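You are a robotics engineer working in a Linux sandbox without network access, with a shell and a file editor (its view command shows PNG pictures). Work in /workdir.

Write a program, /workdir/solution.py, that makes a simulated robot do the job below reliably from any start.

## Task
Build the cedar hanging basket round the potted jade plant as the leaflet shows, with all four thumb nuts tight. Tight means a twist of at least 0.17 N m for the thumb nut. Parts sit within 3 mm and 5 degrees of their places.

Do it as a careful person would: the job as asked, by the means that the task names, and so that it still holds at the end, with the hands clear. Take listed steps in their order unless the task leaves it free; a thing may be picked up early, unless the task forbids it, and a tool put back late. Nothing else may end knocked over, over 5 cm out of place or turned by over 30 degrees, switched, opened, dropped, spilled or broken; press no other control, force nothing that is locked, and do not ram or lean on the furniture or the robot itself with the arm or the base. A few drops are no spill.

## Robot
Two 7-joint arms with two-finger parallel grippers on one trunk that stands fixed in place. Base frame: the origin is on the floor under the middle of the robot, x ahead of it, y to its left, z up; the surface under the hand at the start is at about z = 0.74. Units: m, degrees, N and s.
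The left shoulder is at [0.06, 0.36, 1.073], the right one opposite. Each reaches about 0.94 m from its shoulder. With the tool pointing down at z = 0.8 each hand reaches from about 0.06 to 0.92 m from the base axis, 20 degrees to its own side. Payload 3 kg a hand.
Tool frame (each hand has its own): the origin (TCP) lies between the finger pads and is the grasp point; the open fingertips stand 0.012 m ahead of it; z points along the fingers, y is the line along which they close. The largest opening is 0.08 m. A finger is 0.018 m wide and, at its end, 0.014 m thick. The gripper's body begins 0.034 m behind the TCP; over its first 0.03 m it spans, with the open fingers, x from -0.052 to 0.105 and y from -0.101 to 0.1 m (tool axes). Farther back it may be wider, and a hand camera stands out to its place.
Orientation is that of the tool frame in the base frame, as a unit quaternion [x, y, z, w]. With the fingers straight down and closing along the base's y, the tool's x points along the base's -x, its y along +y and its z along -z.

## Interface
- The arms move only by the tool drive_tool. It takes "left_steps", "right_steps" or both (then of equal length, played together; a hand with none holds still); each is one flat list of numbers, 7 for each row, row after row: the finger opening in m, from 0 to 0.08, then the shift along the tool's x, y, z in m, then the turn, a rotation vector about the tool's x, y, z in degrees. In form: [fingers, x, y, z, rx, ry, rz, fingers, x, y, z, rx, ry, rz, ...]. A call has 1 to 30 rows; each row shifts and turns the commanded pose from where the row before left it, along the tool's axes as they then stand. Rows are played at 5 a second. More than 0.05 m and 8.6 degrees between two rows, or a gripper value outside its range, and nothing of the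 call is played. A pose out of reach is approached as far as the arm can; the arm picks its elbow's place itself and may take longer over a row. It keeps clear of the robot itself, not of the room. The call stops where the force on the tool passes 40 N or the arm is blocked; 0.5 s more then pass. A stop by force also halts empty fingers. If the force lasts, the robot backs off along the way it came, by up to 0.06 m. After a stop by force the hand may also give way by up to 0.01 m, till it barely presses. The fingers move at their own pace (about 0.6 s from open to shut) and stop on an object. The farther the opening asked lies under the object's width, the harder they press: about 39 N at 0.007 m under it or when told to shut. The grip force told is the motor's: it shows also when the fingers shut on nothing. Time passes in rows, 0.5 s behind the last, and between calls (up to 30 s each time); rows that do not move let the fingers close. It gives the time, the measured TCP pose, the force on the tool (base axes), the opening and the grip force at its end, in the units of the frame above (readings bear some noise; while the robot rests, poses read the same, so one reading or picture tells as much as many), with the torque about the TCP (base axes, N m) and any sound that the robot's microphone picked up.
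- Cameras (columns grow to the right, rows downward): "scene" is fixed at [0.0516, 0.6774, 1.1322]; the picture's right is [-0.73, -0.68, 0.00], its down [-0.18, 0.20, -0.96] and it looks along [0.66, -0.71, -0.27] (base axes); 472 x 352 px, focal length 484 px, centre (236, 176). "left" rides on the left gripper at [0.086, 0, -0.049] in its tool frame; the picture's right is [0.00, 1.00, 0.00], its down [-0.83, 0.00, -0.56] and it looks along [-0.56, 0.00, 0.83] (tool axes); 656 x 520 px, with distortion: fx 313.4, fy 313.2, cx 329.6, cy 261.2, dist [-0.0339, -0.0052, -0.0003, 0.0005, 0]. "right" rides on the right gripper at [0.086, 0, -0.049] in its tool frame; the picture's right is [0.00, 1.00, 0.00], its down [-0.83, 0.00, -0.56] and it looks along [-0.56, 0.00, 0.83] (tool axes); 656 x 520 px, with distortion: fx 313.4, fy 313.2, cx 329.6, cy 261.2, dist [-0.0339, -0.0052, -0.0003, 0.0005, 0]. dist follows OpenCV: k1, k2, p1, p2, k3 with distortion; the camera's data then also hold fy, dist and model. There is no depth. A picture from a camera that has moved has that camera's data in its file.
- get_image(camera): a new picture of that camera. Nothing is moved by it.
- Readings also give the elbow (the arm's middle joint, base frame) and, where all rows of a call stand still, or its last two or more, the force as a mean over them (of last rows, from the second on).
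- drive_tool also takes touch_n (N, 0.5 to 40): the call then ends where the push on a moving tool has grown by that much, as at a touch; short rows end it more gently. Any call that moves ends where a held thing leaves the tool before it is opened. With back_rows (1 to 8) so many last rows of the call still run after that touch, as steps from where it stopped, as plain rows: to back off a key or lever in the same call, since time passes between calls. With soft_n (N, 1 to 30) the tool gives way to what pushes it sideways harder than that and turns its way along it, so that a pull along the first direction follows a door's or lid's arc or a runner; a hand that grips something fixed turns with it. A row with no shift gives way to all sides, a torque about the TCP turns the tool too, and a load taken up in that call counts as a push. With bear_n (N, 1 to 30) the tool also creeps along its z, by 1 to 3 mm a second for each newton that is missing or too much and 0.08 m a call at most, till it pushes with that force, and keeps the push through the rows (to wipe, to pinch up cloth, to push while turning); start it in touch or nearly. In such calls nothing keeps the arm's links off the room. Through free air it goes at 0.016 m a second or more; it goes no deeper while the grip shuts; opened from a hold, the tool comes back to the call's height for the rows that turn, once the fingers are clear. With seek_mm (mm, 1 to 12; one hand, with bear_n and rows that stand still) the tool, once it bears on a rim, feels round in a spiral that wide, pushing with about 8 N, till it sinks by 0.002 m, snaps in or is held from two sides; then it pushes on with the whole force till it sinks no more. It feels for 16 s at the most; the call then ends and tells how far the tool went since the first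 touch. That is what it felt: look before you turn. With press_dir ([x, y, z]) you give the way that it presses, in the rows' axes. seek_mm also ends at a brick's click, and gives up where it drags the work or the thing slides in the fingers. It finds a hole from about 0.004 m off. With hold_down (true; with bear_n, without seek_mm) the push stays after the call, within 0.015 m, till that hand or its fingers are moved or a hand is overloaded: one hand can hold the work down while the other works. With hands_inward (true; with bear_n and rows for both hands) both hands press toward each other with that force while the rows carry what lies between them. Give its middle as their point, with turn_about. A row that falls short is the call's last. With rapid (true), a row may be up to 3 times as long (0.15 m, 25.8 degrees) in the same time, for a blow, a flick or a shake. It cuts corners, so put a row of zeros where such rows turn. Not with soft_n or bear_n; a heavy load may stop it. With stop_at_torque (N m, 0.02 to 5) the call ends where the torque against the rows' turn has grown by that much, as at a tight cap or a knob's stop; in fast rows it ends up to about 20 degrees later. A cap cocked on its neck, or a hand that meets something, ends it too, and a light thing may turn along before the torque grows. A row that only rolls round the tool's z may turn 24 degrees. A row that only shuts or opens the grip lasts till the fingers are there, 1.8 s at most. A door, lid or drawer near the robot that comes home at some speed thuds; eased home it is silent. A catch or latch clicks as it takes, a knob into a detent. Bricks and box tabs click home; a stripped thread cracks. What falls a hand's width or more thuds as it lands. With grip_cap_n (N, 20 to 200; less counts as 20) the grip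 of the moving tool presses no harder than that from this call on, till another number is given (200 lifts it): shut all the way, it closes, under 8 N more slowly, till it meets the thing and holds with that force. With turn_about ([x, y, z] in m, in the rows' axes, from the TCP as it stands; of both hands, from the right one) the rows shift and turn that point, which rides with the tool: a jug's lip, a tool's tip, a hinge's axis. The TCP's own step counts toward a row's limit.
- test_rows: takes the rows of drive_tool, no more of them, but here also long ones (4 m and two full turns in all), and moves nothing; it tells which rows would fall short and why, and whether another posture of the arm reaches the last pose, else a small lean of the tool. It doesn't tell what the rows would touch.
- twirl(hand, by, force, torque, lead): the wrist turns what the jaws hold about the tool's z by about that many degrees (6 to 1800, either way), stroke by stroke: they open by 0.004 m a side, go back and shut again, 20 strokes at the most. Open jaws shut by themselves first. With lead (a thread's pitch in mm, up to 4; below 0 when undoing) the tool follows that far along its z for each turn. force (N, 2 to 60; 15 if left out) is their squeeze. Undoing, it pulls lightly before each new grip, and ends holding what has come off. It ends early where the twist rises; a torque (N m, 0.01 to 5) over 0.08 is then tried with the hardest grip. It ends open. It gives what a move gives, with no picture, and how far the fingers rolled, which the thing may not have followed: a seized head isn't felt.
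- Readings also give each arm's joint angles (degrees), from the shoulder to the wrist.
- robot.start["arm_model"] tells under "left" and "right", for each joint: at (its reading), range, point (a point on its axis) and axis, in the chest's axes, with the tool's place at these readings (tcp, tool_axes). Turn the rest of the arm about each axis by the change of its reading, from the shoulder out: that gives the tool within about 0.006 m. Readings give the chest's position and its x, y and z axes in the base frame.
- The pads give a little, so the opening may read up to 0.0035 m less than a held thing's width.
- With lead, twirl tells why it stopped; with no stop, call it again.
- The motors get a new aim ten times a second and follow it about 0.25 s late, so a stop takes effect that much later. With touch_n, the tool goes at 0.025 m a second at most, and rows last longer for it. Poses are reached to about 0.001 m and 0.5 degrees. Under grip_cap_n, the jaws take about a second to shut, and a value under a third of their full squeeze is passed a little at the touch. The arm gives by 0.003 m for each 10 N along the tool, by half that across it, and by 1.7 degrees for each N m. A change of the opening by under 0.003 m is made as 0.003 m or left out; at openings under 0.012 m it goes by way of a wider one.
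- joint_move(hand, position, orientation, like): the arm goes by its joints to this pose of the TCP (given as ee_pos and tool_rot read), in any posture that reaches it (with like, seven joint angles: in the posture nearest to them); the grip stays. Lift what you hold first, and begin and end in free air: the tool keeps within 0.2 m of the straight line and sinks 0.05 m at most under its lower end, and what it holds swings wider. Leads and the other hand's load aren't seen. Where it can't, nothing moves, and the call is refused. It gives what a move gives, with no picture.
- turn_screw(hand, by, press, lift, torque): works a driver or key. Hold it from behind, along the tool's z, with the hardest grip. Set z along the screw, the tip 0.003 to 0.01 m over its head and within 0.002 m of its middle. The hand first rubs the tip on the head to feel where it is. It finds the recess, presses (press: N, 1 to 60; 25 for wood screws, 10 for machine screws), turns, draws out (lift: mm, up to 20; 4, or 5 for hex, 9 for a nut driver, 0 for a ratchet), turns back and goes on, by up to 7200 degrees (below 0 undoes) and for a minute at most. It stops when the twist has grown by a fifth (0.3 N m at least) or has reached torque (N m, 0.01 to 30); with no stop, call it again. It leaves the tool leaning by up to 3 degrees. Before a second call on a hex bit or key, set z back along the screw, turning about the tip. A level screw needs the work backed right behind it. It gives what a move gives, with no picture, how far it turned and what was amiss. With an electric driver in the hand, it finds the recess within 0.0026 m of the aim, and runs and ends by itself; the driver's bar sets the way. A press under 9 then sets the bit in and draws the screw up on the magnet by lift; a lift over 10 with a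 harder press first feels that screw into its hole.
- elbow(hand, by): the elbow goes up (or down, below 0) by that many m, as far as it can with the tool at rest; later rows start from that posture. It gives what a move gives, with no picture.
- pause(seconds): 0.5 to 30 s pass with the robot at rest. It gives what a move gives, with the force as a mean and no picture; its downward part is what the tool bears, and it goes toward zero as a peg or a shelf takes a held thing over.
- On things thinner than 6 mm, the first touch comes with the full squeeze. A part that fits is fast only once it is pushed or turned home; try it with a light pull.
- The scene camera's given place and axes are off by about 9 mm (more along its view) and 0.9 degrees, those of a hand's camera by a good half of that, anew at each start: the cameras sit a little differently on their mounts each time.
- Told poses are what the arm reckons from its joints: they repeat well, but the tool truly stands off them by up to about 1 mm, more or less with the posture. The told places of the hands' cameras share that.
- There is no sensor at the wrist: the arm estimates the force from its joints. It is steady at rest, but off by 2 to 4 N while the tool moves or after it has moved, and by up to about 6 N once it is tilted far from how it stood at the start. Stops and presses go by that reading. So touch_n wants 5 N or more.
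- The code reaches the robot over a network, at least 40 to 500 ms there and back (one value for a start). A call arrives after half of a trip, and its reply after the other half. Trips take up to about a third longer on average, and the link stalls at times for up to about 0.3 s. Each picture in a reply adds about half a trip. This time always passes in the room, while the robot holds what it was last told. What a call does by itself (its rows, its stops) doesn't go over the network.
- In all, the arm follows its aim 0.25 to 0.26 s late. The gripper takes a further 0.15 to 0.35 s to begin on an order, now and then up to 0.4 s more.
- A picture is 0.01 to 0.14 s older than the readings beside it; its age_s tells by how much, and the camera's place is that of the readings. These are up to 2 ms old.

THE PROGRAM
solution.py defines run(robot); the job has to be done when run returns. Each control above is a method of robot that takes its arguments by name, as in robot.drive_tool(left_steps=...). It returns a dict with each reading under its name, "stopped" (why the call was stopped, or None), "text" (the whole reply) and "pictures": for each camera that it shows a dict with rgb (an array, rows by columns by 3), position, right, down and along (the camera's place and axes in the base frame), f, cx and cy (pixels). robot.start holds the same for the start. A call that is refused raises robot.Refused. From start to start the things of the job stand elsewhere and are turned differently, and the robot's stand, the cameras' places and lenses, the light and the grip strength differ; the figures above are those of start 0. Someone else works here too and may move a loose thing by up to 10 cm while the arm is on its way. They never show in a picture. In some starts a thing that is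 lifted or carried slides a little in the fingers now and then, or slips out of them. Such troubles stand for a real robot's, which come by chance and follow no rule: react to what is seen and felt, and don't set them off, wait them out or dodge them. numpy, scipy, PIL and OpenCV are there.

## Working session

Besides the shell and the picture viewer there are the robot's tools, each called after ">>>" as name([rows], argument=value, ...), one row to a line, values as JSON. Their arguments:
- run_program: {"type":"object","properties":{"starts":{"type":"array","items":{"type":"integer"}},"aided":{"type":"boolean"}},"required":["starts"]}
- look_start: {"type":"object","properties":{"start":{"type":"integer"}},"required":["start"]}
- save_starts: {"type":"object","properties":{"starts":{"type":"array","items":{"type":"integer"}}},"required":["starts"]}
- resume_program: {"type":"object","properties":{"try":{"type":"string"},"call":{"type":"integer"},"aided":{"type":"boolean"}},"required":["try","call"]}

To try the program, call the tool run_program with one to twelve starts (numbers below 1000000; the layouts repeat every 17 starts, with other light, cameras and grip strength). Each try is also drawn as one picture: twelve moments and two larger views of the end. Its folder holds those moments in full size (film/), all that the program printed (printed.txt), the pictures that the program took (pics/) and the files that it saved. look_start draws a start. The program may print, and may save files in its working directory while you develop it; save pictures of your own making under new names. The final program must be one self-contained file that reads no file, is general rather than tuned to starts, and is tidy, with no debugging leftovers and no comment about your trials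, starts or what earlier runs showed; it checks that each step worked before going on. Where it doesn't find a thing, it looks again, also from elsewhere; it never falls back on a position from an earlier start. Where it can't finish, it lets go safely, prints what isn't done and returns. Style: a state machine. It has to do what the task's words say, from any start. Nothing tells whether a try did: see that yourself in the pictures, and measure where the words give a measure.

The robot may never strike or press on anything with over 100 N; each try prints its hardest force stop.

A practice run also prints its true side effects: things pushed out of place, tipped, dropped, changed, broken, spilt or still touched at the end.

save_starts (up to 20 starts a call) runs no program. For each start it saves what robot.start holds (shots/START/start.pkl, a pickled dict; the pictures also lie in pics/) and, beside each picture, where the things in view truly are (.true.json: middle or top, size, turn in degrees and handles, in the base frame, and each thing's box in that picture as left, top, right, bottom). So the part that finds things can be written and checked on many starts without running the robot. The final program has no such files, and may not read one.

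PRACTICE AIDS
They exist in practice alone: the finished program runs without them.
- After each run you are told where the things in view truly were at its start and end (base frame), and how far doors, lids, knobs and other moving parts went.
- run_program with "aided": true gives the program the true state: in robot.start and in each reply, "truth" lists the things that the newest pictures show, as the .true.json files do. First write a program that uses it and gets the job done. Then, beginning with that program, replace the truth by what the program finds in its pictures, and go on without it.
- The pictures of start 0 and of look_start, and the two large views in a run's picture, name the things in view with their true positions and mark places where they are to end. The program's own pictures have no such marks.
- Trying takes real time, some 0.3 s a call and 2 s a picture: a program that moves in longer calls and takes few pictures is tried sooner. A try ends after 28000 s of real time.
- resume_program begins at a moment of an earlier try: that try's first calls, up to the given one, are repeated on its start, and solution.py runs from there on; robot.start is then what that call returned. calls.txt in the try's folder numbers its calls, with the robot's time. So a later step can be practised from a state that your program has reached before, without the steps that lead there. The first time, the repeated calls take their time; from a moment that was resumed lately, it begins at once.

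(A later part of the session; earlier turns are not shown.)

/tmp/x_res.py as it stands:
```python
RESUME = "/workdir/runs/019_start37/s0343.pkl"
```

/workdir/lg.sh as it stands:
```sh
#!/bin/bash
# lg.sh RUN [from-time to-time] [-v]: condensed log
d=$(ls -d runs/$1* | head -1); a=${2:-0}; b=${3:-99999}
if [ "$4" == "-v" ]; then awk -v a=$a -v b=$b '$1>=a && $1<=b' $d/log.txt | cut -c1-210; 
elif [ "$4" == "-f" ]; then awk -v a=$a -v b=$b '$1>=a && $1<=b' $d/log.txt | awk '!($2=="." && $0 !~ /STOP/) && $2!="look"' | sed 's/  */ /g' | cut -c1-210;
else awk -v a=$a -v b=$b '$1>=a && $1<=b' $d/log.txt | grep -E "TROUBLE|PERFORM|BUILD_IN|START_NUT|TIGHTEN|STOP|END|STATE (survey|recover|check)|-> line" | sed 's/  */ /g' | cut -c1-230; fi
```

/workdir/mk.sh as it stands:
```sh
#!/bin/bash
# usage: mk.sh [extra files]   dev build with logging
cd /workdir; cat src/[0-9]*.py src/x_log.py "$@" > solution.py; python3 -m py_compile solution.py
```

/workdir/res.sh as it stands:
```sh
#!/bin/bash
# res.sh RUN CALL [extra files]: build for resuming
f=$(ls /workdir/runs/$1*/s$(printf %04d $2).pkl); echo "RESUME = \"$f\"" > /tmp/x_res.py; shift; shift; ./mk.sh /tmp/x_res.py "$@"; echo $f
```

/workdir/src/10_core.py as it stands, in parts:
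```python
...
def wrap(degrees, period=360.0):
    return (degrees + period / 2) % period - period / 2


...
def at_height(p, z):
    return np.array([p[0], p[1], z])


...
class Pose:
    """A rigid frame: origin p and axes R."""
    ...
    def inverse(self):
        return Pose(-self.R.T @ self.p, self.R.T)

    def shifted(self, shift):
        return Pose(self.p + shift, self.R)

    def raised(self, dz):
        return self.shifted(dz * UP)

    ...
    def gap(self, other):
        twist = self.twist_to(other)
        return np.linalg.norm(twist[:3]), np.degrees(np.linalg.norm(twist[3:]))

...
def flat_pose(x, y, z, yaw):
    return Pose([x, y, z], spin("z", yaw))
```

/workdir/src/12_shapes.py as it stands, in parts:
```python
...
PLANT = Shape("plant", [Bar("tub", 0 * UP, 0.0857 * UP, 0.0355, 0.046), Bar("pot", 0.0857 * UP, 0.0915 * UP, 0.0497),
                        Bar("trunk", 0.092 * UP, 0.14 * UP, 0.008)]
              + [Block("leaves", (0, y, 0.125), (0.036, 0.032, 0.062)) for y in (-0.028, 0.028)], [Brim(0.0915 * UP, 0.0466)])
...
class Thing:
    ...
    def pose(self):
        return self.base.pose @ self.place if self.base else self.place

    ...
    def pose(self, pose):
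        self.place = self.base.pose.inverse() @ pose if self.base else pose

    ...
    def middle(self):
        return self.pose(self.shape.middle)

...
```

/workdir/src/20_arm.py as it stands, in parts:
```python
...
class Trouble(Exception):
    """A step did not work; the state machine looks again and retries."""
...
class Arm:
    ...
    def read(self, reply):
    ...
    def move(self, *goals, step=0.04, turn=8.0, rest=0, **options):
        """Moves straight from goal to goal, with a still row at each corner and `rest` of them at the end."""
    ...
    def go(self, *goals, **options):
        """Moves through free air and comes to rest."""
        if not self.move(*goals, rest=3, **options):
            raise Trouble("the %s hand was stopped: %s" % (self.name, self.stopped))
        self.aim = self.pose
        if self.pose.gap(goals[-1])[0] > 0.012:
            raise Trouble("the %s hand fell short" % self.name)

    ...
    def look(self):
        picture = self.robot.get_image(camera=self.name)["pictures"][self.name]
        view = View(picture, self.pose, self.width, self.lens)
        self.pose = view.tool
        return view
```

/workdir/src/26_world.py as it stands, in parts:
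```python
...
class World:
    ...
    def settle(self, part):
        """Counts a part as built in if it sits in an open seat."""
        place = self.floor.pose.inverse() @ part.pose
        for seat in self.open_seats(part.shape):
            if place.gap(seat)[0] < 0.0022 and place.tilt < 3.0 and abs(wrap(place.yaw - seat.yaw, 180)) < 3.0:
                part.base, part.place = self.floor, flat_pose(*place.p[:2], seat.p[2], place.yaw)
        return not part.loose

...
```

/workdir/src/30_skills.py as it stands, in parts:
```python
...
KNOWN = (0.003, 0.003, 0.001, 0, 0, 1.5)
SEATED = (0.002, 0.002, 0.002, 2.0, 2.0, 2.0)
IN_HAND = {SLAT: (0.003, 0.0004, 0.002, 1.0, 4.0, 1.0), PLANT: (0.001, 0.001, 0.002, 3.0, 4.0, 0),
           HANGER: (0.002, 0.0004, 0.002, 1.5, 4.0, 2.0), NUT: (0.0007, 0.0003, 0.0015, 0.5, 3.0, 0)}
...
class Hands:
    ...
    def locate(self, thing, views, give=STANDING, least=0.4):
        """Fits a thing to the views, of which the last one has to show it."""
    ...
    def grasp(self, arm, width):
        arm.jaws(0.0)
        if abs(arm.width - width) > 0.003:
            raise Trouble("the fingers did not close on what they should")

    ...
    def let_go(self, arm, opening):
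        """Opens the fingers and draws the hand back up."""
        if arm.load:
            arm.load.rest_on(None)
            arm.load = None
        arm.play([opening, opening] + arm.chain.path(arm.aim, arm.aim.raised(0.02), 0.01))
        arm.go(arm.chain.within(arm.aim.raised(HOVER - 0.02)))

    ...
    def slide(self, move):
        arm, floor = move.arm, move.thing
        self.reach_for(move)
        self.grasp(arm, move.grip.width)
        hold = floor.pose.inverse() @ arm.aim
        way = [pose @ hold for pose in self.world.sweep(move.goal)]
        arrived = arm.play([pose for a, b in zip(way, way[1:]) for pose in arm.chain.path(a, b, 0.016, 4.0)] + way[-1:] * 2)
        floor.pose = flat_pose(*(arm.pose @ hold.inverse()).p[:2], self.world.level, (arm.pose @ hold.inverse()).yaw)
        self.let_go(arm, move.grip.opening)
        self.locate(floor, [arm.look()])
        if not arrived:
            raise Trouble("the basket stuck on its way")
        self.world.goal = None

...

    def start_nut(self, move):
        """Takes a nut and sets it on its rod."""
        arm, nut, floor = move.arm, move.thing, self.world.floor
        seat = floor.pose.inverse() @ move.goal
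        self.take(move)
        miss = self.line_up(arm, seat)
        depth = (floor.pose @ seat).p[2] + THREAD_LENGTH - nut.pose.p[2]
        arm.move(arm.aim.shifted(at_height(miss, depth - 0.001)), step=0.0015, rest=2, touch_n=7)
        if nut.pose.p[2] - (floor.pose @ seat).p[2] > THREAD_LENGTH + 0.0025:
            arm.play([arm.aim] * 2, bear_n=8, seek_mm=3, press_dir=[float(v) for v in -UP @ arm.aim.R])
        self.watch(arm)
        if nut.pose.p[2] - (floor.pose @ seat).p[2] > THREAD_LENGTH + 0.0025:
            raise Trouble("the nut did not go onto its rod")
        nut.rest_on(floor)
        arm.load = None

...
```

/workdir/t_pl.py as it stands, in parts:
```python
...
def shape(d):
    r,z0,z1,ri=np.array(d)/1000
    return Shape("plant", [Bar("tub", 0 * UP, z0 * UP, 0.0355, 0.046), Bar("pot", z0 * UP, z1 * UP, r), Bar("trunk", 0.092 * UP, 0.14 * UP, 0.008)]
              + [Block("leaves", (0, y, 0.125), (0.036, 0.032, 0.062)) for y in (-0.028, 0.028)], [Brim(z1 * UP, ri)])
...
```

```bash
cd /workdir; cat src/x_log.py; ./lg.sh 020 500 600 -v
```

```text
import pickle, time, builtins, os, copy, traceback
_LOG = open("log.txt", "w")
_CLOCK = [0.0]; _CALLS = [0]; _JOB = []; _TRUTH = [None]
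def log(*a):
    _LOG.write("%7.1f " % _CLOCK[0] + " ".join(str(x) for x in a) + "\n"); _LOG.flush()
np.set_printoptions(precision=4, suppress=True, linewidth=200)
_read, _fit, _locate, _watch = Arm.read, fit, Hands.locate, Hands.watch
_COUNT = [0]
_NAMES = {"floor": "basket floor", "slat": "cedar slat", "plant": "potted jade plant", "hanger": "basket hanger", "nut": "thumb nut"}
def _look2(self):
    r = self.robot.get_image(camera=self.name)
    v = View(r["pictures"][self.name], self.pose, self.width, self.lens)
    _COUNT[0] += 1; v.number = _COUNT[0]; _TRUTH[0] = r.get("truth")
    pic = dict(r["pictures"][self.name]); pic["rgb"] = cv2.imencode(".png", pic["rgb"], [cv2.IMWRITE_PNG_COMPRESSION, 1])[1]
    l = self.lens; told = self.pose; self.pose = v.tool
    W = _JOB[0].world if _JOB else None
    world = [(t.shape.name, t.pose.p, t.pose.R) for t in W.things] if W else []
    held = [i for i, t in enumerate(W.things) if t is self.load] if W else []
    pickle.dump(dict(hand=self.name, picture=pic, p=told.p, R=told.R, width=self.width, truth=r.get("truth"), clock=_CLOCK[0], world=world, held=held,
                     lens=(l.mount.p, l.mount.R, l.told_axes, l.balance)), open("v%03d.pkl" % _COUNT[0], "wb"))
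    log("  look", _COUNT[0], self.name)
    return v
def _read2(self, reply):
    _read(self, reply); _CLOCK[0] = reply["clock"]
    extra = {k: v for k, v in reply.items() if not k.startswith(("left", "right", "chest")) and k not in ("stops so far", "text", "pictures", "truth", "clock", "stopped", "arm_model", "scene")}
    log("    .", _CALLS[0], self.name[0], self.pose.p, "yaw %.1f tilt %.1f" % (wrap(self.pose.yaw + 180), 180 - self.pose.tilt), "F", self.force, "Tz %.2f" % self.torque[2], "w", self.width,
        "q", np.round(reply[self.name + '_joint angles']).astype(int), "el %.2f" % ((self.elbow - self.chain.shoulder) @ heading(bearing(self.chain.posture(self.pose).wrist.p - self.chain.shoulder) + 90)), "STOP " + str(self.stopped) if self.stopped else "", extra or "",
        {k: v for k, v in reply.items() if "short" in k} or "")
def truth_of(thing):
    T = [t for t in (_TRUTH[0] or []) if t["name"] == _NAMES[thing.shape.name]]
    if not T: return ""
    t = min(T, key=lambda t: np.linalg.norm(thing.middle - t["centre"]))
    return "ERR %s yaw %.1f tilt %.1f/%s" % (np.round(1000 * (thing.middle - t["centre"]), 1), wrap(thing.pose.yaw - t["yaw"], 180), thing.pose.tilt, t["tilt"])
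_QUIET = [False]
def fit(thing, views, *a, **k):
    before = thing.pose; r = _fit(thing, views, *a, **k)
    if not _QUIET[0]:
        t = before.twist_to(thing.pose)
        log("      fit", thing.shape.name, "held" if k.get("frame") else [v.number for v in views], "%.2f/%d" % r, "by", np.round(1000 * t[:3], 1), np.round(np.degrees(t[3:]), 1), truth_of(thing))
    return r
Arm.look, Arm.read = _look2, _read2
def _traced(cls, name, show=lambda *a, **k: "", after=None):
    old = getattr(cls, name)
    def new(self, *a, **k):
        log(name.upper(), show(*a, **k)); r = old(self, *a, **k)
        if after: log("  ->", name, after(r))
        return r
    setattr(cls, name, new)
def _say(m): return "%s %s %s %s yaw %.0f -> %s yaw %.0f open %.3f" % (m.arm.name, m.grip.use.name, m.thing.shape.name, m.thing.pose.p, m.thing.pose.yaw, m.goal.p, m.goal.yaw, m.grip.opening)
for _n in ("perform", "build_in", "start_nut"): _traced(Hands, _n, _say)
_traced(Hands, "line_up", after=lambda r: np.round(1000 * r, 2))
_traced(Hands, "tighten", lambda nut, s: "%s %.0f..%.0f" % (s.arm.name, s.low, s.high))
_SHAPES = {s.name: s for s in KIT}
def _dump(job, state):
    W = job.world
    if not W or any(a.load for a in job.arms): return
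    pickle.dump(dict(state=state, level=W.level, free=np.packbits(W.free), fixed=W.fixed.astype(np.float32), goal=W.goal and (W.goal.p, W.goal.R), troubles=job.troubles,
                     things=[(t.shape.name, t.place.p, t.place.R, t.base is not None, t in W.tight) for t in W.things],
                     arms=[(a.aim.p, a.aim.R, a.opening, a.lens.mount.p, a.lens.mount.R, a.lens.told_axes, a.lens.balance) for a in job.arms], start=job.start),
                open("s%04d.pkl" % _CALLS[0], "wb"))
def _stated(name):
    old = getattr(Job, name)
    def new(self):
        log("STATE", name, "call", _CALLS[0]); _dump(self, name.upper()); _QUIET[0] = name == "survey"; t = time.process_time()
        try: return old(self)
        except (Trouble, self.robot.Refused) as e:
            log("TROUBLE", e, "|", " ".join("%s:%d" % (f.name, f.lineno) for f in traceback.extract_tb(e.__traceback__)[1:] if f.name != "new")); raise
        finally:
            if name == "survey" and self.world:
                for x in self.world.things: log("      ", x.shape.name, x.pose.p, "%.0f %.0f" % (x.pose.yaw, x.pose.tilt), "built" if x.base else "")
    setattr(Job, name, new)
for _s in State:
    if _s is not State.DONE: _stated(_s.name.lower())
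class _Counted:
    def __init__(self, robot): self._r = robot
    def __getattr__(self, name):
        x = getattr(self._r, name)
        if name in ("start", "Refused"): return x
        def call(*a, **k):
            _CALLS[0] += 1
            return x(*a, **k)
        return call
def restore(robot, path):
    d = pickle.load(open(path, "rb")); now = robot.start
    class R:
        start = d["start"]
    job = Job(R); job.robot = robot; job.start = d["start"]; job.troubles = d["troubles"]
    for a, (p, R_, o, mp, mR, ta, b) in zip(job.arms, d["arms"]):
        a.robot = robot; a.aim = a.pose = Pose(p, R_); a.opening = a.width = o; a.lens.mount = Pose(mp, mR); a.lens.told_axes = ta; a.lens.balance = b
    things = [Thing(_SHAPES[n], Pose(p, R_)) for n, p, R_, _, _ in d["things"]]
    W = job.world = World(job.arms, d["level"], things, np.unpackbits(d["free"])[:GRID[..., 0].size].reshape(GRID.shape[:2]) > 0, d["fixed"].astype(float))
    for t, x in zip(things, d["things"]):
        t.base = W.floor if x[3] else None
        if x[4]: W.tight.append(t)
    W.goal = d["goal"] and Pose(*d["goal"]); job.hands = Hands(W)
    return job, State[d["state"]]
RESUME = None; EXPERIMENT = None
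def run(robot):
    robot = _Counted(robot)
    if RESUME:
        job, state = restore(robot, RESUME); _CALLS[0] = int(RESUME[-8:-4])
    else:
        job, state = Job(robot), State.SURVEY
        job.start = {k: v for k, v in robot.start.items() if k not in ("truth", "pictures")}
        job.start["pictures"] = {h: {k: v for k, v in robot.start["pictures"][h].items() if k != "rgb"} for h in HANDS}
    _JOB.append(job)
    try: EXPERIMENT(job, state) if EXPERIMENT else job.run(state)
    finally: log("END cpu %.0f" % time.process_time())
  540.5     . 344 l [0.3559 0.4593 1.1506] yaw 0.3 tilt 0.1 F [-1.8  2.  -0.1] Tz 0.01 w 0.0322 q [  5 -48 -18 147 -13  81  -4] el 0.10   
  541.5     . 345 l [0.3569 0.4597 1.1504] yaw 0.3 tilt 0.2 F [-0.8  2.5  0.7] Tz 0.00 w 0.0322 q [ -1 -47 -13 147 -10  80  -8] el 0.07   
  544.7     . 346 r [ 0.4858 -0.3378  0.9311] yaw 72.8 tilt 0.1 F [-1.7  1.7 -1.6] Tz -0.04 w 0.04 q [  0  -7   4 150   0  37 -70] el 0.00   
  544.7   look 1 right
  544.7       fit plant [1] 0.97/61 by [-0.  -0.6  0.6] [ 0.  0. -0.] ERR [ 0.5 -0.4  1.3] yaw -9.4 tilt 0.0/0
  544.7       fit plant [1] 0.97/61 by [-0.  -0.   0.1] [ 0.  0. -0.] ERR [ 0.4 -0.4  1.4] yaw -9.4 tilt 0.0/0
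  549.0     . 348 r [ 0.4866 -0.338   0.8698] yaw 72.8 tilt 0.1 F [-1.1  0.5 -0.6] Tz 0.12 w 0.04 q [ -1   2   4 152  -1  26 -69] el -0.00   
  549.0   look 2 right
  549.0       fit plant [2] 0.91/53 by [-0.1  0.1 -0.3] [0. 0. 0.] ERR [ 0.3 -0.3  1.1] yaw -9.4 tilt 0.0/0
  549.0       fit plant [1, 2] 0.95/114 by [ 0.  -0.1  0.2] [ 0.  0. -0.] ERR [ 0.4 -0.4  1.3] yaw -9.4 tilt 0.0/0
  550.5     . 350 r [ 0.4867 -0.3379  0.8702] yaw 72.8 tilt 0.1 F [-1.4  1.   0.4] Tz 0.03 w 0.0165 q [ -1   2   4 151   0  26 -69] el -0.00   
  552.6     . 351 r [ 0.4866 -0.3383  0.89  ] yaw 72.8 tilt 0.1 F [-1.8  1.8 -5. ] Tz -0.13 w 0.0165 q [ -1  -1   4 151   0  30 -70] el -0.00   
  552.6 LINE_UP 
  556.6     . 352 r [ 0.4982 -0.0803  0.9957] yaw 147.2 tilt 0.4 F [-1.5  0.3 -4.1] Tz -0.07 w 0.0165 q [  19    0   14  130    0   49 -115] el -0.00   
  558.0     . 353 r [ 0.4983 -0.0805  0.9908] yaw 147.2 tilt 0.2 F [-1.9  1.3 -4. ] Tz -0.08 w 0.0165 q [  19    1   14  130   -1   49 -114] el -0.00   
  558.0   look 3 right
  558.0       fit plant held 0.98/55 by [ 2.   0.9 -0.5] [ 0.6 -1.   0. ] ERR [ 1.2 -0.8  0.8] yaw -0.7 tilt 1.2/1
  558.0       fit floor [3] 0.85/195 by [ 0.8 -0.3  0.8] [ 0.   0.  -0.1] ERR [ 0.4 -0.8  1. ] yaw -0.6 tilt 0.0/0
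  558.0       fit floor [3] 0.85/194 by [ 0.  -0.   0.1] [0. 0. 0.] ERR [ 0.4 -0.8  1.1] yaw -0.6 tilt 0.0/0
  559.9     . 355 r [ 0.4998 -0.0805  0.9803] yaw 147.7 tilt 1.1 F [-1.6  0.7 -4.5] Tz -0.02 w 0.0165 q [  19    3   14  130   -1   49 -115] el -0.00   
  559.9   look 4 right
  559.9       fit plant held 0.98/55 by [-0.1  0.1  0. ] [ 0.  0. -0.] ERR [ 0.7 -1.   1.3] yaw -1.2 tilt 0.1/1
  559.9       fit floor [4] 0.69/189 by [-0.   0.1 -0.1] [ 0.  0. -0.] ERR [ 0.4 -0.6  1. ] yaw -0.6 tilt 0.0/0
  559.9       fit floor [3, 4] 0.77/384 by [ 0.  -0.1  0. ] [0. 0. 0.] ERR [ 0.4 -0.7  1. ] yaw -0.6 tilt 0.0/0
  559.9   -> line_up [-0.26  0.11  0.  ]
  562.8     . 357 r [ 0.4993 -0.0807  0.9657] yaw 147.7 tilt 1.1 F [-0.3  1.  -2.9] Tz 0.12 w 0.0165 q [  19    4   14  130   -1   47 -114] el -0.01   
  562.8   look 5 right
  562.8       fit plant held 0.98/55 by [ 0.  -0.1 -0. ] [-0.1 -0.   0. ] ERR [ 0.2 -1.2  1.7] yaw -1.2 tilt 0.1/1
  567.3     . 359 r [ 0.4992 -0.0801  0.8854] yaw 147.7 tilt 1.0 F [-1.2  1.5 -3.3] Tz 0.01 w 0.0165 q [  19   13   13  133   -5   36 -112] el -0.02   
  569.0     . 360 r [ 0.4986 -0.0802  0.8825] yaw 147.7 tilt 1.0 F [ 2.1  0.1 -0.2] Tz -0.03 w 0.0165 q [  19   13   13  133   -5   35 -112] el -0.02   
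  570.9     . 361 r [ 0.4985 -0.079   0.9012] yaw 147.7 tilt 1.5 F [-1.2  0.2 -1. ] Tz -0.12 w 0.0403 q [  19   11   14  132   -4   38 -113] el -0.01   
  572.5     . 362 r [ 0.4988 -0.0795  0.9416] yaw 147.7 tilt 1.4 F [-1.6  1.3 -1.5] Tz -0.12 w 0.0403 q [  18    7   14  131   -2   44 -114] el -0.01   
  572.5   look 6 right
  572.5       fit floor [6] 0.81/195 by [-0.1  0.3  0.3] [0. 0. 0.] ERR [ 0.2 -0.4  1.3] yaw -0.5 tilt 0.0/0
  572.5       fit floor [6] 0.81/195 by [ 0. -0.  0.] [ 0.  0. -0.] ERR [ 0.2 -0.4  1.3] yaw -0.5 tilt 0.0/0
  572.5       fit plant [6] 0.92/61 by [-2.1  1.3 -0.4] [ 0.  0. -0.] ERR [-0.4 -0.2  0.2] yaw -1.3 tilt 0.0/0
  572.5       fit plant [6] 0.93/61 by [-0.   0.1 -0.2] [ 0.  0. -0.] ERR [-0.4 -0.1 -0.1] yaw -1.3 tilt 0.0/0
  572.5 TROUBLE the plant does not sit in its seat | plant:1862 build:1855 build_in:1712
  572.5 STATE stop call 363
  577.6     . 364 r [ 0.3582 -0.4588  1.1506] yaw -0.1 tilt 0.4 F [-0.9  1.1 -1.7] Tz -0.06 w 0.0403 q [-24 -46   5 147   3  78 -22] el 0.02   
  577.6 END cpu 1
```

```bash
cd /workdir; python3 - <<'E'
s=open('src/30_skills.py').read()
s=s.replace("PLANT: (0.001, 0.001, 0.002, 3.0, 4.0, 0),","PLANT: (0.002, 0.001, 0.002, 3.0, 0.7, 0),")
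old=s[s.index("        self.let_go(arm, move.grip.opening)\n        part.pose = flat_pose(*part.pose.p[:2], (floor.pose @ seat)"):s.index("    def start_nut")]
new='''        hold = part.place.inverse()
        self.let_go(arm, move.grip.opening)
        part.pose = flat_pose(*part.pose.p[:2], (floor.pose @ seat).p[2], part.pose.yaw)
        self.inspect(arm, part)
        if part.shape is PLANT:
            self.centre(move._replace(grip=move.grip._replace(pose=Pose(move.grip.pose.p, hold.R))))
        if not self.world.settle(part):
            raise Trouble("the %s does not sit in its seat" % part.shape.name)

    def inspect(self, arm, part):
        """Measures the basket and a part that was just put into it, in one picture."""
        view = arm.look()
        self.locate(self.world.floor, [view], KNOWN)
        self.locate(part, [view], KNOWN if part.shape is PLANT else SEATED)

    def centre(self, move):
        """The ring leaves the pot more play than its place allows: this shifts it to the middle."""
        arm, plant, floor = move.arm, move.thing, self.world.floor
        lead = np.zeros(3)
        for attempt in range(4):
            miss = at_height(floor.pose.p - plant.pose.p, 0)
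            if np.linalg.norm(miss) < 0.0013:
                break
            lead += 0.7 * miss * (attempt > 0)
            arm.go((plant.pose @ move.grip.pose).raised(0.02), plant.pose @ move.grip.pose, step=0.01)
            self.grasp(arm, move.grip.width)
            start, end = arm.aim, arm.aim.shifted(miss + lead)
            arm.move(start.raised(0.004), end.raised(0.004), end, step=0.002, rest=2, touch_n=12)
            self.let_go(arm, move.grip.opening)
            plant.pose = plant.pose.shifted(miss)
            self.inspect(arm, plant)

'''
s=s.replace(old,new)
open('src/30_skills.py','w').write(s)
E
echo "MOST_TROUBLES = 2" > src/x_opt.py; ./res.sh 019 343 src/x_opt.py
```

```text
/workdir/runs/019_start37/s0343.pkl
```

>>> resume_program(try="019_start37", call=343, aided=true)

```text
start 37: the program ran to its end; ended at 620 s after 46 calls; force stops 0; side effects: none; picture: runs/021_start37/film.png
truly, at the start (base frame, m): basket floor middle [0.706, -0.125, 0.793], turned -96.0 degrees; cedar slat middle [0.478, 0.128, 0.75], turned 157.0 degrees; cedar slat middle [0.629, 0.177, 0.75], turned -94.0 degrees; cedar slat middle [0.688, 0.117, 0.75], turned -90.0 degrees; cedar slat middle [0.75, 0.132, 0.75], turned -91.0 degrees; cedar slat middle [0.793, 0.105, 0.75], turned 89.0 degrees; cedar slat middle [0.835, 0.127, 0.75], turned -89.0 degrees; potted jade plant middle [0.485, -0.338, 0.818], turned -8.0 degrees; basket hanger middle [0.776, -0.48, 0.862], turned -179.0 degrees; thumb nut middle [0.524, -0.087, 0.748], turned 22.0 degrees; thumb nut middle [0.791, -0.271, 0.748], turned -96.0 degrees; thumb nut middle [0.829, -0.349, 0.748], turned 143.0 degrees; thumb nut middle [0.522, -0.205, 0.748], turned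 18.0 degrees; young elephant ear middle [0.59, 0.461, 0.872], turned 0.0 degrees
truly, at the end (base frame, m): basket floor middle [0.499, -0.08, 0.793], turned -122.0 degrees; cedar slat middle [0.431, -0.037, 0.782], turned 58.0 degrees; cedar slat middle [0.541, -0.013, 0.802], turned -33.0 degrees; cedar slat middle [0.567, -0.123, 0.782], turned -122.0 degrees; cedar slat middle [0.457, -0.148, 0.802], turned -32.0 degrees; cedar slat middle [0.567, -0.124, 0.822], turned 57.0 degrees; cedar slat middle [0.432, -0.038, 0.822], turned -122.0 degrees; potted jade plant middle [0.499, -0.081, 0.83], turned 58.0 degrees; basket hanger middle [0.498, -0.081, 0.953], turned -122.0 degrees; thumb nut middle [0.39, 0.061, 0.748], turned 21.0 degrees; thumb nut middle [0.791, -0.271, 0.748], turned -96.0 degrees; thumb nut middle [0.829, -0.349, 0.748], turned 143.0 degrees; thumb nut middle [0.629, -0.33, 0.748], turned 18.0 degrees; watering stake middle [0.585, 0.588, 0.808], turned -90.0 degrees; young elephant ear middle [0.59, 0.461, 0.872], turned 0.0 degrees; moss pole middle [0.645, 0.588, 0.857], turned -90.0 degrees
Trouble (put the hanger on the rods): the hanger does not sit in its seat
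```

```bash
cd /workdir; ./lg.sh 021 555 700 -v | sed 's/  */ /g' | cut -c1-150
```

```text
 556.7 . 352 r [ 0.4978 -0.0807 0.9956] yaw 147.7 tilt 0.1 F [-1.3 0.8 -4.9] Tz -0.02 w 0.0162 q [ 19 0 14 130 0 50 -115] el -0.00 
 558.0 . 353 r [ 0.4988 -0.0811 0.9917] yaw 147.7 tilt 0.1 F [-2.8 0.9 -4. ] Tz -0.06 w 0.0162 q [ 19 1 14 130 0 49 -115] el -0.00 
 558.0 look 3 right
 558.0 fit plant held 0.95/55 by [ 2.4 0.6 -0.3] [ 0.7 -0.7 -0. ] ERR [ 0.7 -0.3 1. ] yaw -1.3 tilt 1.0/1
 558.0 fit floor [3] 0.76/197 by [ 0.8 -0. 0.4] [ 0. 0. -0.] ERR [ 0.3 -0.5 0.6] yaw -0.6 tilt 0.0/0
 558.0 fit floor [3] 0.75/197 by [0. 0. 0.1] [0. 0. 0.] ERR [ 0.3 -0.5 0.6] yaw -0.5 tilt 0.0/0
 560.2 . 355 r [ 0.4994 -0.0799 0.9807] yaw 147.6 tilt 1.0 F [-2. 0.6 -2.8] Tz -0.03 w 0.0162 q [ 19 3 14 130 -1 49 -114] el -0.00 
 560.2 look 4 right
 560.2 fit plant held 0.96/55 by [ 0.4 -0.1 0.1] [-0.1 -0.2 0. ] ERR [ 0.7 -0.7 1. ] yaw -1.4 tilt 0.2/0
 560.2 fit floor [4] 0.69/189 by [-0.1 -0.1 0.4] [ 0. 0. -0.] ERR [ 0.2 -0.6 1. ] yaw -0.6 tilt 0.0/0
 560.2 fit floor [3, 4] 0.72/385 by [ 0. 0. -0.1] [0. 0. 0.] ERR [ 0.3 -0.6 0.9] yaw -0.6 tilt 0.0/0
 560.2 -> line_up [-0.49 0.11 0. ]
 563.1 . 357 r [ 0.4999 -0.08 0.9665] yaw 147.6 tilt 1.0 F [-0.6 0.6 -3. ] Tz 0.08 w 0.0162 q [ 19 4 14 130 -1 47 -114] el -0.01 
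 563.1 look 5 right
 563.1 fit plant held 0.98/55 by [-0.5 -0. -0.1] [-0. 0.3 -0. ] ERR [ 1.2 -0.8 0.7] yaw -1.3 tilt 0.0/0
 567.7 . 359 r [ 0.4995 -0.0799 0.8864] yaw 147.6 tilt 1.0 F [-1.7 1.3 -3.7] Tz -0.04 w 0.0162 q [ 19 13 13 132 -5 36 -111] el -0.02 
 569.2 . 360 r [ 0.4997 -0.08 0.8831] yaw 147.6 tilt 0.9 F [-1.7 -0.2 0.5] Tz -0.06 w 0.0162 q [ 19 14 13 132 -6 35 -111] el -0.02 
 571.6 . 361 r [ 0.4994 -0.0792 0.9016] yaw 147.6 tilt 1.0 F [-1.1 1.3 -2. ] Tz -0.13 w 0.0403 q [ 19 11 14 132 -4 38 -112] el -0.01 
 573.1 . 362 r [ 0.4991 -0.079 0.9408] yaw 147.6 tilt 1.1 F [-0.9 0.2 -2.7] Tz 0.03 w 0.0403 q [ 18 7 14 131 -3 43 -113] el -0.01 
 573.1 look 6 right
 573.1 fit floor [6] 0.78/196 by [ 0. -0.2 -0.1] [0. 0. 0.] ERR [ 0.3 -0.8 0.8] yaw -0.5 tilt 0.0/0
 573.1 fit floor [6] 0.79/196 by [ 0. -0. 0.] [0. 0. 0.] ERR [ 0.3 -0.8 0.8] yaw -0.5 tilt 0.0/0
 573.1 fit plant [6] 0.90/60 by [-1.8 0.6 -0.3] [ 0. 0. -0.] ERR [ 0.2 -0.1 0.1] yaw -0.4 tilt 0.0/0
 573.1 fit plant [6] 0.92/60 by [-0.1 0. -0.2] [ 0. 0. -0.] ERR [ 0.2 -0. -0.1] yaw -0.4 tilt 0.0/0
 576.1 . 364 r [ 0.4987 -0.0807 0.881 ] yaw 147.6 tilt 1.1 F [-0.8 1.2 0.1] Tz 0.06 w 0.0403 q [ 19 14 14 133 -6 35 -111] el -0.02 
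 577.4 . 365 r [ 0.4987 -0.0807 0.8813] yaw 147.6 tilt 0.9 F [-0.8 1.9 -0.5] Tz 0.02 w 0.0165 q [ 19 14 13 133 -6 35 -110] el -0.02 
 580.2 . 366 r [ 0.4999 -0.0812 0.8814] yaw 147.5 tilt 0.9 F [-0.8 1.5 -1.8] Tz -0.06 w 0.0165 q [ 19 14 13 133 -6 35 -111] el -0.02 
 582.1 . 367 r [ 0.4995 -0.0812 0.901 ] yaw 147.5 tilt 0.9 F [-1.6 -0.4 -1.2] Tz -0.17 w 0.0406 q [ 18 11 14 132 -5 38 -111] el -0.01 
 583.7 . 368 r [ 0.4995 -0.0812 0.9417] yaw 147.5 tilt 0.9 F [-0.9 0.5 -1. ] Tz -0.09 w 0.0406 q [ 18 6 15 132 -3 43 -113] el -0.01 
 583.7 look 7 right
 583.7 fit floor [7] 0.80/199 by [0.2 0. 0.3] [ 0. 0. -0.] ERR [ 0.5 -0.7 1.1] yaw -0.6 tilt 0.0/0
 583.7 fit floor [7] 0.81/199 by [0. 0. 0.] [0. 0. 0.] ERR [ 0.5 -0.7 1.1] yaw -0.6 tilt 0.0/0
 583.7 fit plant [7] 0.90/61 by [-0.2 -0. 0.2] [0. 0. 0.] ERR [0.1 0.2 0.1] yaw -0.4 tilt 0.0/0
 583.7 fit plant [7] 0.95/61 by [-0. 0. 0.1] [ 0. 0. -0.] ERR [0.1 0.2 0.2] yaw -0.4 tilt 0.0/0
 583.7 STATE plant call 369
 583.7 STATE hanger call 369
 583.7 BUILD_IN right BUILD hanger [ 0.7758 -0.4807 0.7407] yaw 0 -> [ 0.4995 -0.0807 0.8326] yaw 57 open 0.030
 588.9 . 370 r [ 0.7756 -0.4811 1.0333] yaw 0.5 tilt 0.1 F [-1.2 0.8 -1.9] Tz -0.12 w 0.0304 q [ 0 35 -13 74 8 72 -14] el 0.02 
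 588.9 look 8 right
 588.9 fit hanger [8] 0.72/338 by [0.1 0.3 0. ] [ 0. 0. -0.1] ERR [-0.1 -0.3 0.2] yaw -0.7 tilt 0.0/0
 588.9 fit hanger [8] 0.71/338 by [-0. -0. 0.] [0. 0. 0.] ERR [-0.1 -0.3 0.2] yaw -0.7 tilt 0.0/0
 593.0 . 372 r [ 0.7764 -0.4809 0.9741] yaw 0.5 tilt 0.1 F [-1.2 -0.1 -0.3] Tz -0.01 w 0.0304 q [ 0 38 -12 78 8 65 -14] el 0.02 
 593.0 look 9 right
 593.0 fit hanger [9] 0.76/340 by [ 0.4 0. -0.7] [0. 0. 0.1] ERR [ 0.3 -0.3 -0.5] yaw -0.6 tilt 0.0/0
 593.0 fit hanger [8, 9] 0.74/678 by [-0.1 -0. 0.1] [ 0. 0. -0.] ERR [ 0.2 -0.3 -0.4] yaw -0.6 tilt 0.0/0
 594.7 . 374 r [ 0.7763 -0.4809 0.9739] yaw 0.5 tilt 0.1 F [-1.7 0.4 0. ] Tz 0.02 w 0.0046 q [ 0 38 -12 78 8 65 -14] el 0.02 
 596.9 . 375 r [ 0.7764 -0.4809 0.9935] yaw 0.5 tilt 0.1 F [-0.8 -0.1 -2.9] Tz -0.21 w 0.0046 q [ 0 37 -13 77 8 67 -14] el 0.02 
 596.9 LINE_UP 
 602.0 . 376 r [ 0.5002 -0.0803 1.1587] yaw 57.2 tilt 0.3 F [-1.2 1.2 -2.2] Tz 0.00 w 0.0046 q [ 23 -8 9 114 1 73 -26] el 0.01 
 603.5 . 377 r [ 0.4994 -0.0811 1.0966] yaw 57.2 tilt 0.1 F [-0.4 2. -1.8] Tz 0.01 w 0.0046 q [ 23 -6 9 122 1 64 -26] el 0.00 
 603.5 look 10 right
 603.5 fit hanger held 0.77/332 by [-0.4 -0.3 0.3] [ 0. -0.1 -0.2] ERR [ 0.2 0. -0.6] yaw 0.2 tilt 0.1/0
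 603.5 fit floor [10] 0.87/137 by [-0.3 0.2 0.3] [0. 0. 0.1] ERR [ 0.2 -0.6 1.4] yaw -0.4 tilt 0.0/0
 603.5 fit floor [10] 0.87/137 by [-0. 0. 0.2] [ 0. 0. -0.] ERR [ 0.2 -0.6 1.5] yaw -0.4 tilt 0.0/0
 605.5 . 379 r [ 0.4981 -0.0808 1.0858] yaw 57.8 tilt 0.1 F [-1.8 0.7 -2.6] Tz 0.06 w 0.0046 q [ 23 -6 9 123 1 62 -26] el 0.00 
 605.5 look 11 right
 605.5 fit hanger held 0.75/332 by [-0.2 0. 0. ] [ 0. 0. -0.2] ERR [-0.2 0.2 0.6] yaw -0.5 tilt 0.1/0
 605.5 fit floor [11] 0.83/113 by [-0.2 -0.3 -0.1] [0. 0. 0.] ERR [-0. -0.8 1.4] yaw -0.4 tilt 0.0/0
 605.5 fit floor [10, 11] 0.86/248 by [0.1 0.2 0.1] [ 0. 0. -0.] ERR [ 0.1 -0.7 1.5] yaw -0.4 tilt 0.0/0
 605.5 -> line_up [0.57 0.06 0. ]
 608.5 . 381 r [ 0.499 -0.0812 1.0714] yaw 57.8 tilt 0.1 F [-0.4 1.2 -1.8] Tz -0.01 w 0.0046 q [ 23 -5 9 124 1 60 -26] el 0.00 
 608.5 look 12 right
 608.5 fit hanger held 0.64/331 by [-0.5 -1.1 0.8] [-0.2 0.1 0.3] ERR [ 0.4 -0.8 1. ] yaw -0.2 tilt 0.2/0
 609.8 . 383 r [ 0.499 -0.0809 1.0694] yaw 57.8 tilt 0.1 F [ 0.2 1.2 -2.4] Tz 0.01 w 0.0046 q [ 23 -5 9 124 1 60 -26] el 0.00 
 611.4 . 384 r [ 0.4991 -0.0809 1.0657] yaw 57.8 tilt 0.1 F [-1.8 0.9 -1.4] Tz -0.06 w 0.0046 q [ 23 -4 9 124 1 60 -26] el 0.00 
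 613.5 . 385 r [ 0.4994 -0.081 1.0853] yaw 57.8 tilt 0.1 F [-1. -0.1 -1.2] Tz -0.10 w 0.0296 q [ 23 -5 9 123 1 62 -26] el 0.00 
 615.1 . 386 r [ 0.4992 -0.0811 1.1254] yaw 57.8 tilt 0.1 F [-1.1 0.7 -1.6] Tz -0.09 w 0.0296 q [ 23 -7 9 118 1 68 -26] el 0.01 
 615.1 look 13 right
 615.1 fit floor [13] 0.84/225 by [ 0. -0.2 0.2] [ 0. 0. -0.] ERR [ 0.1 -0.8 1.7] yaw -0.5 tilt 0.0/0
 615.1 fit floor [13] 0.84/225 by [-0. 0. 0.1] [ 0. 0. -0.] ERR [ 0.1 -0.8 1.8] yaw -0.5 tilt 0.0/0
 615.1 fit hanger [13] 0.71/299 by [ 1. 1.6 -2.7] [ 0.2 -0.3 0. ] ERR [ 0.9 -0.1 -1.2] yaw -0.2 tilt 0.4/0
 615.1 fit hanger [13] 0.71/296 by [ 0.1 0.1 -0.3] [-0.1 0. -0. ] ERR [ 1. 0. -1.5] yaw -0.2 tilt 0.3/0
 615.1 TROUBLE the hanger does not sit in its seat | hanger:1889 build:1879 build_in:1713
 615.1 STATE stop call 387
 618.7 . 388 r [ 0.3599 -0.4596 1.1495] yaw 0.1 tilt 0.2 F [-0.8 -0.4 -1.7] Tz -0.10 w 0.0296 q [ -1 -46 -13 147 -10 79 -9] el -0.07 
 619.8 . 389 r [ 0.36 -0.4595 1.1495] yaw 0.1 tilt 0.1 F [-2.1 1.5 -2.5] Tz -0.17 w 0.0296 q [-15 -45 -3 147 -2 78 -16] el -0.02 
 619.8 END cpu 3
```

```bash
cd /workdir; python3 - <<'E'
s=open('src/26_world.py').read()
s=s.replace("""            if place.gap(seat)[0] < 0.0022 and place.tilt < 3.0 and abs(wrap(place.yaw - seat.yaw, 180)) < 3.0:
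""","""            aside, above = np.linalg.norm((place.p - seat.p)[:2]), place.p[2] - seat.p[2]
            if aside < 0.0022 and -0.006 < above < 0.003 and place.tilt < 2.5 and abs(wrap(place.yaw - seat.yaw, 180)) < 3.0:
""")
open('src/26_world.py','w').write(s)
E
ls runs/021*/s*.pkl; cat runs/021*/calls.txt | tail -25 | cut -c1-100; ./res.sh 021 369 src/x_opt.py
```

```text
runs/021_start37/s0343.pkl
runs/021_start37/s0369.pkl
runs/021_start37/s0387.pkl
365 577.4 s drive_tool
366 580.2 s drive_tool
367 582.1 s drive_tool
368 583.7 s drive_tool
369 583.8 s get_image
370 588.9 s drive_tool
371 588.9 s get_image
372 593.0 s drive_tool
373 593.1 s get_image
374 594.7 s drive_tool
375 596.9 s drive_tool
376 602.0 s drive_tool
377 603.5 s drive_tool
378 603.6 s get_image
379 605.5 s drive_tool
380 605.5 s get_image
381 608.5 s drive_tool
382 608.5 s get_image
383 609.8 s drive_tool
384 611.4 s drive_tool
385 613.5 s drive_tool
386 615.1 s drive_tool
387 615.1 s get_image
388 618.7 s drive_tool
389 619.8 s elbow
/workdir/runs/021_start37/s0369.pkl
```

>>> resume_program(try="021_start37", call=369, aided=true)

```text
start 37: the program ran to its end; ended at 1149 s after 168 calls; force stops 0; side effects: hb nut1 is still touched; picture: runs/022_start37/film.png
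truly, at the start (base frame, m): basket floor middle [0.706, -0.125, 0.793], turned -96.0 degrees; cedar slat middle [0.478, 0.128, 0.75], turned 157.0 degrees; cedar slat middle [0.629, 0.177, 0.75], turned -94.0 degrees; cedar slat middle [0.688, 0.117, 0.75], turned -90.0 degrees; cedar slat middle [0.75, 0.132, 0.75], turned -91.0 degrees; cedar slat middle [0.793, 0.105, 0.75], turned 89.0 degrees; cedar slat middle [0.835, 0.127, 0.75], turned -89.0 degrees; potted jade plant middle [0.485, -0.338, 0.818], turned -8.0 degrees; basket hanger middle [0.776, -0.48, 0.862], turned -179.0 degrees; thumb nut middle [0.524, -0.087, 0.748], turned 22.0 degrees; thumb nut middle [0.791, -0.271, 0.748], turned -96.0 degrees; thumb nut middle [0.829, -0.349, 0.748], turned 143.0 degrees; thumb nut middle [0.522, -0.205, 0.748], turned 18.0 degrees; young elephant ear middle [0.59, 0.461, 0.872], turned 0.0 degrees
truly, at the end (base frame, m): basket floor middle [0.498, -0.082, 0.793], turned -123.0 degrees; cedar slat middle [0.431, -0.038, 0.782], turned 57.0 degrees; cedar slat middle [0.541, -0.015, 0.802], turned -33.0 degrees; cedar slat middle [0.566, -0.126, 0.782], turned -123.0 degrees; cedar slat middle [0.455, -0.15, 0.802], turned -33.0 degrees; cedar slat middle [0.566, -0.127, 0.822], turned 57.0 degrees; cedar slat middle [0.432, -0.039, 0.822], turned -123.0 degrees; potted jade plant middle [0.498, -0.083, 0.83], turned 58.0 degrees; basket hanger middle [0.498, -0.083, 0.953], turned -123.0 degrees; thumb nut middle [0.475, 0.028, 0.843], turned -13.0 degrees; thumb nut middle [0.359, -0.459, 1.141], turned -116.0 degrees; thumb nut middle [0.829, -0.349, 0.748], turned 143.0 degrees; thumb nut middle [0.522, -0.193, 0.843], turned -3.0 degrees; watering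 stake middle [0.585, 0.588, 0.808], turned -90.0 degrees; young elephant ear middle [0.59, 0.461, 0.872], turned 0.0 degrees; moss pole middle [0.645, 0.588, 0.857], turned -90.0 degrees
Trouble (put the nuts on and tighten them): the floor is not where it should be
```

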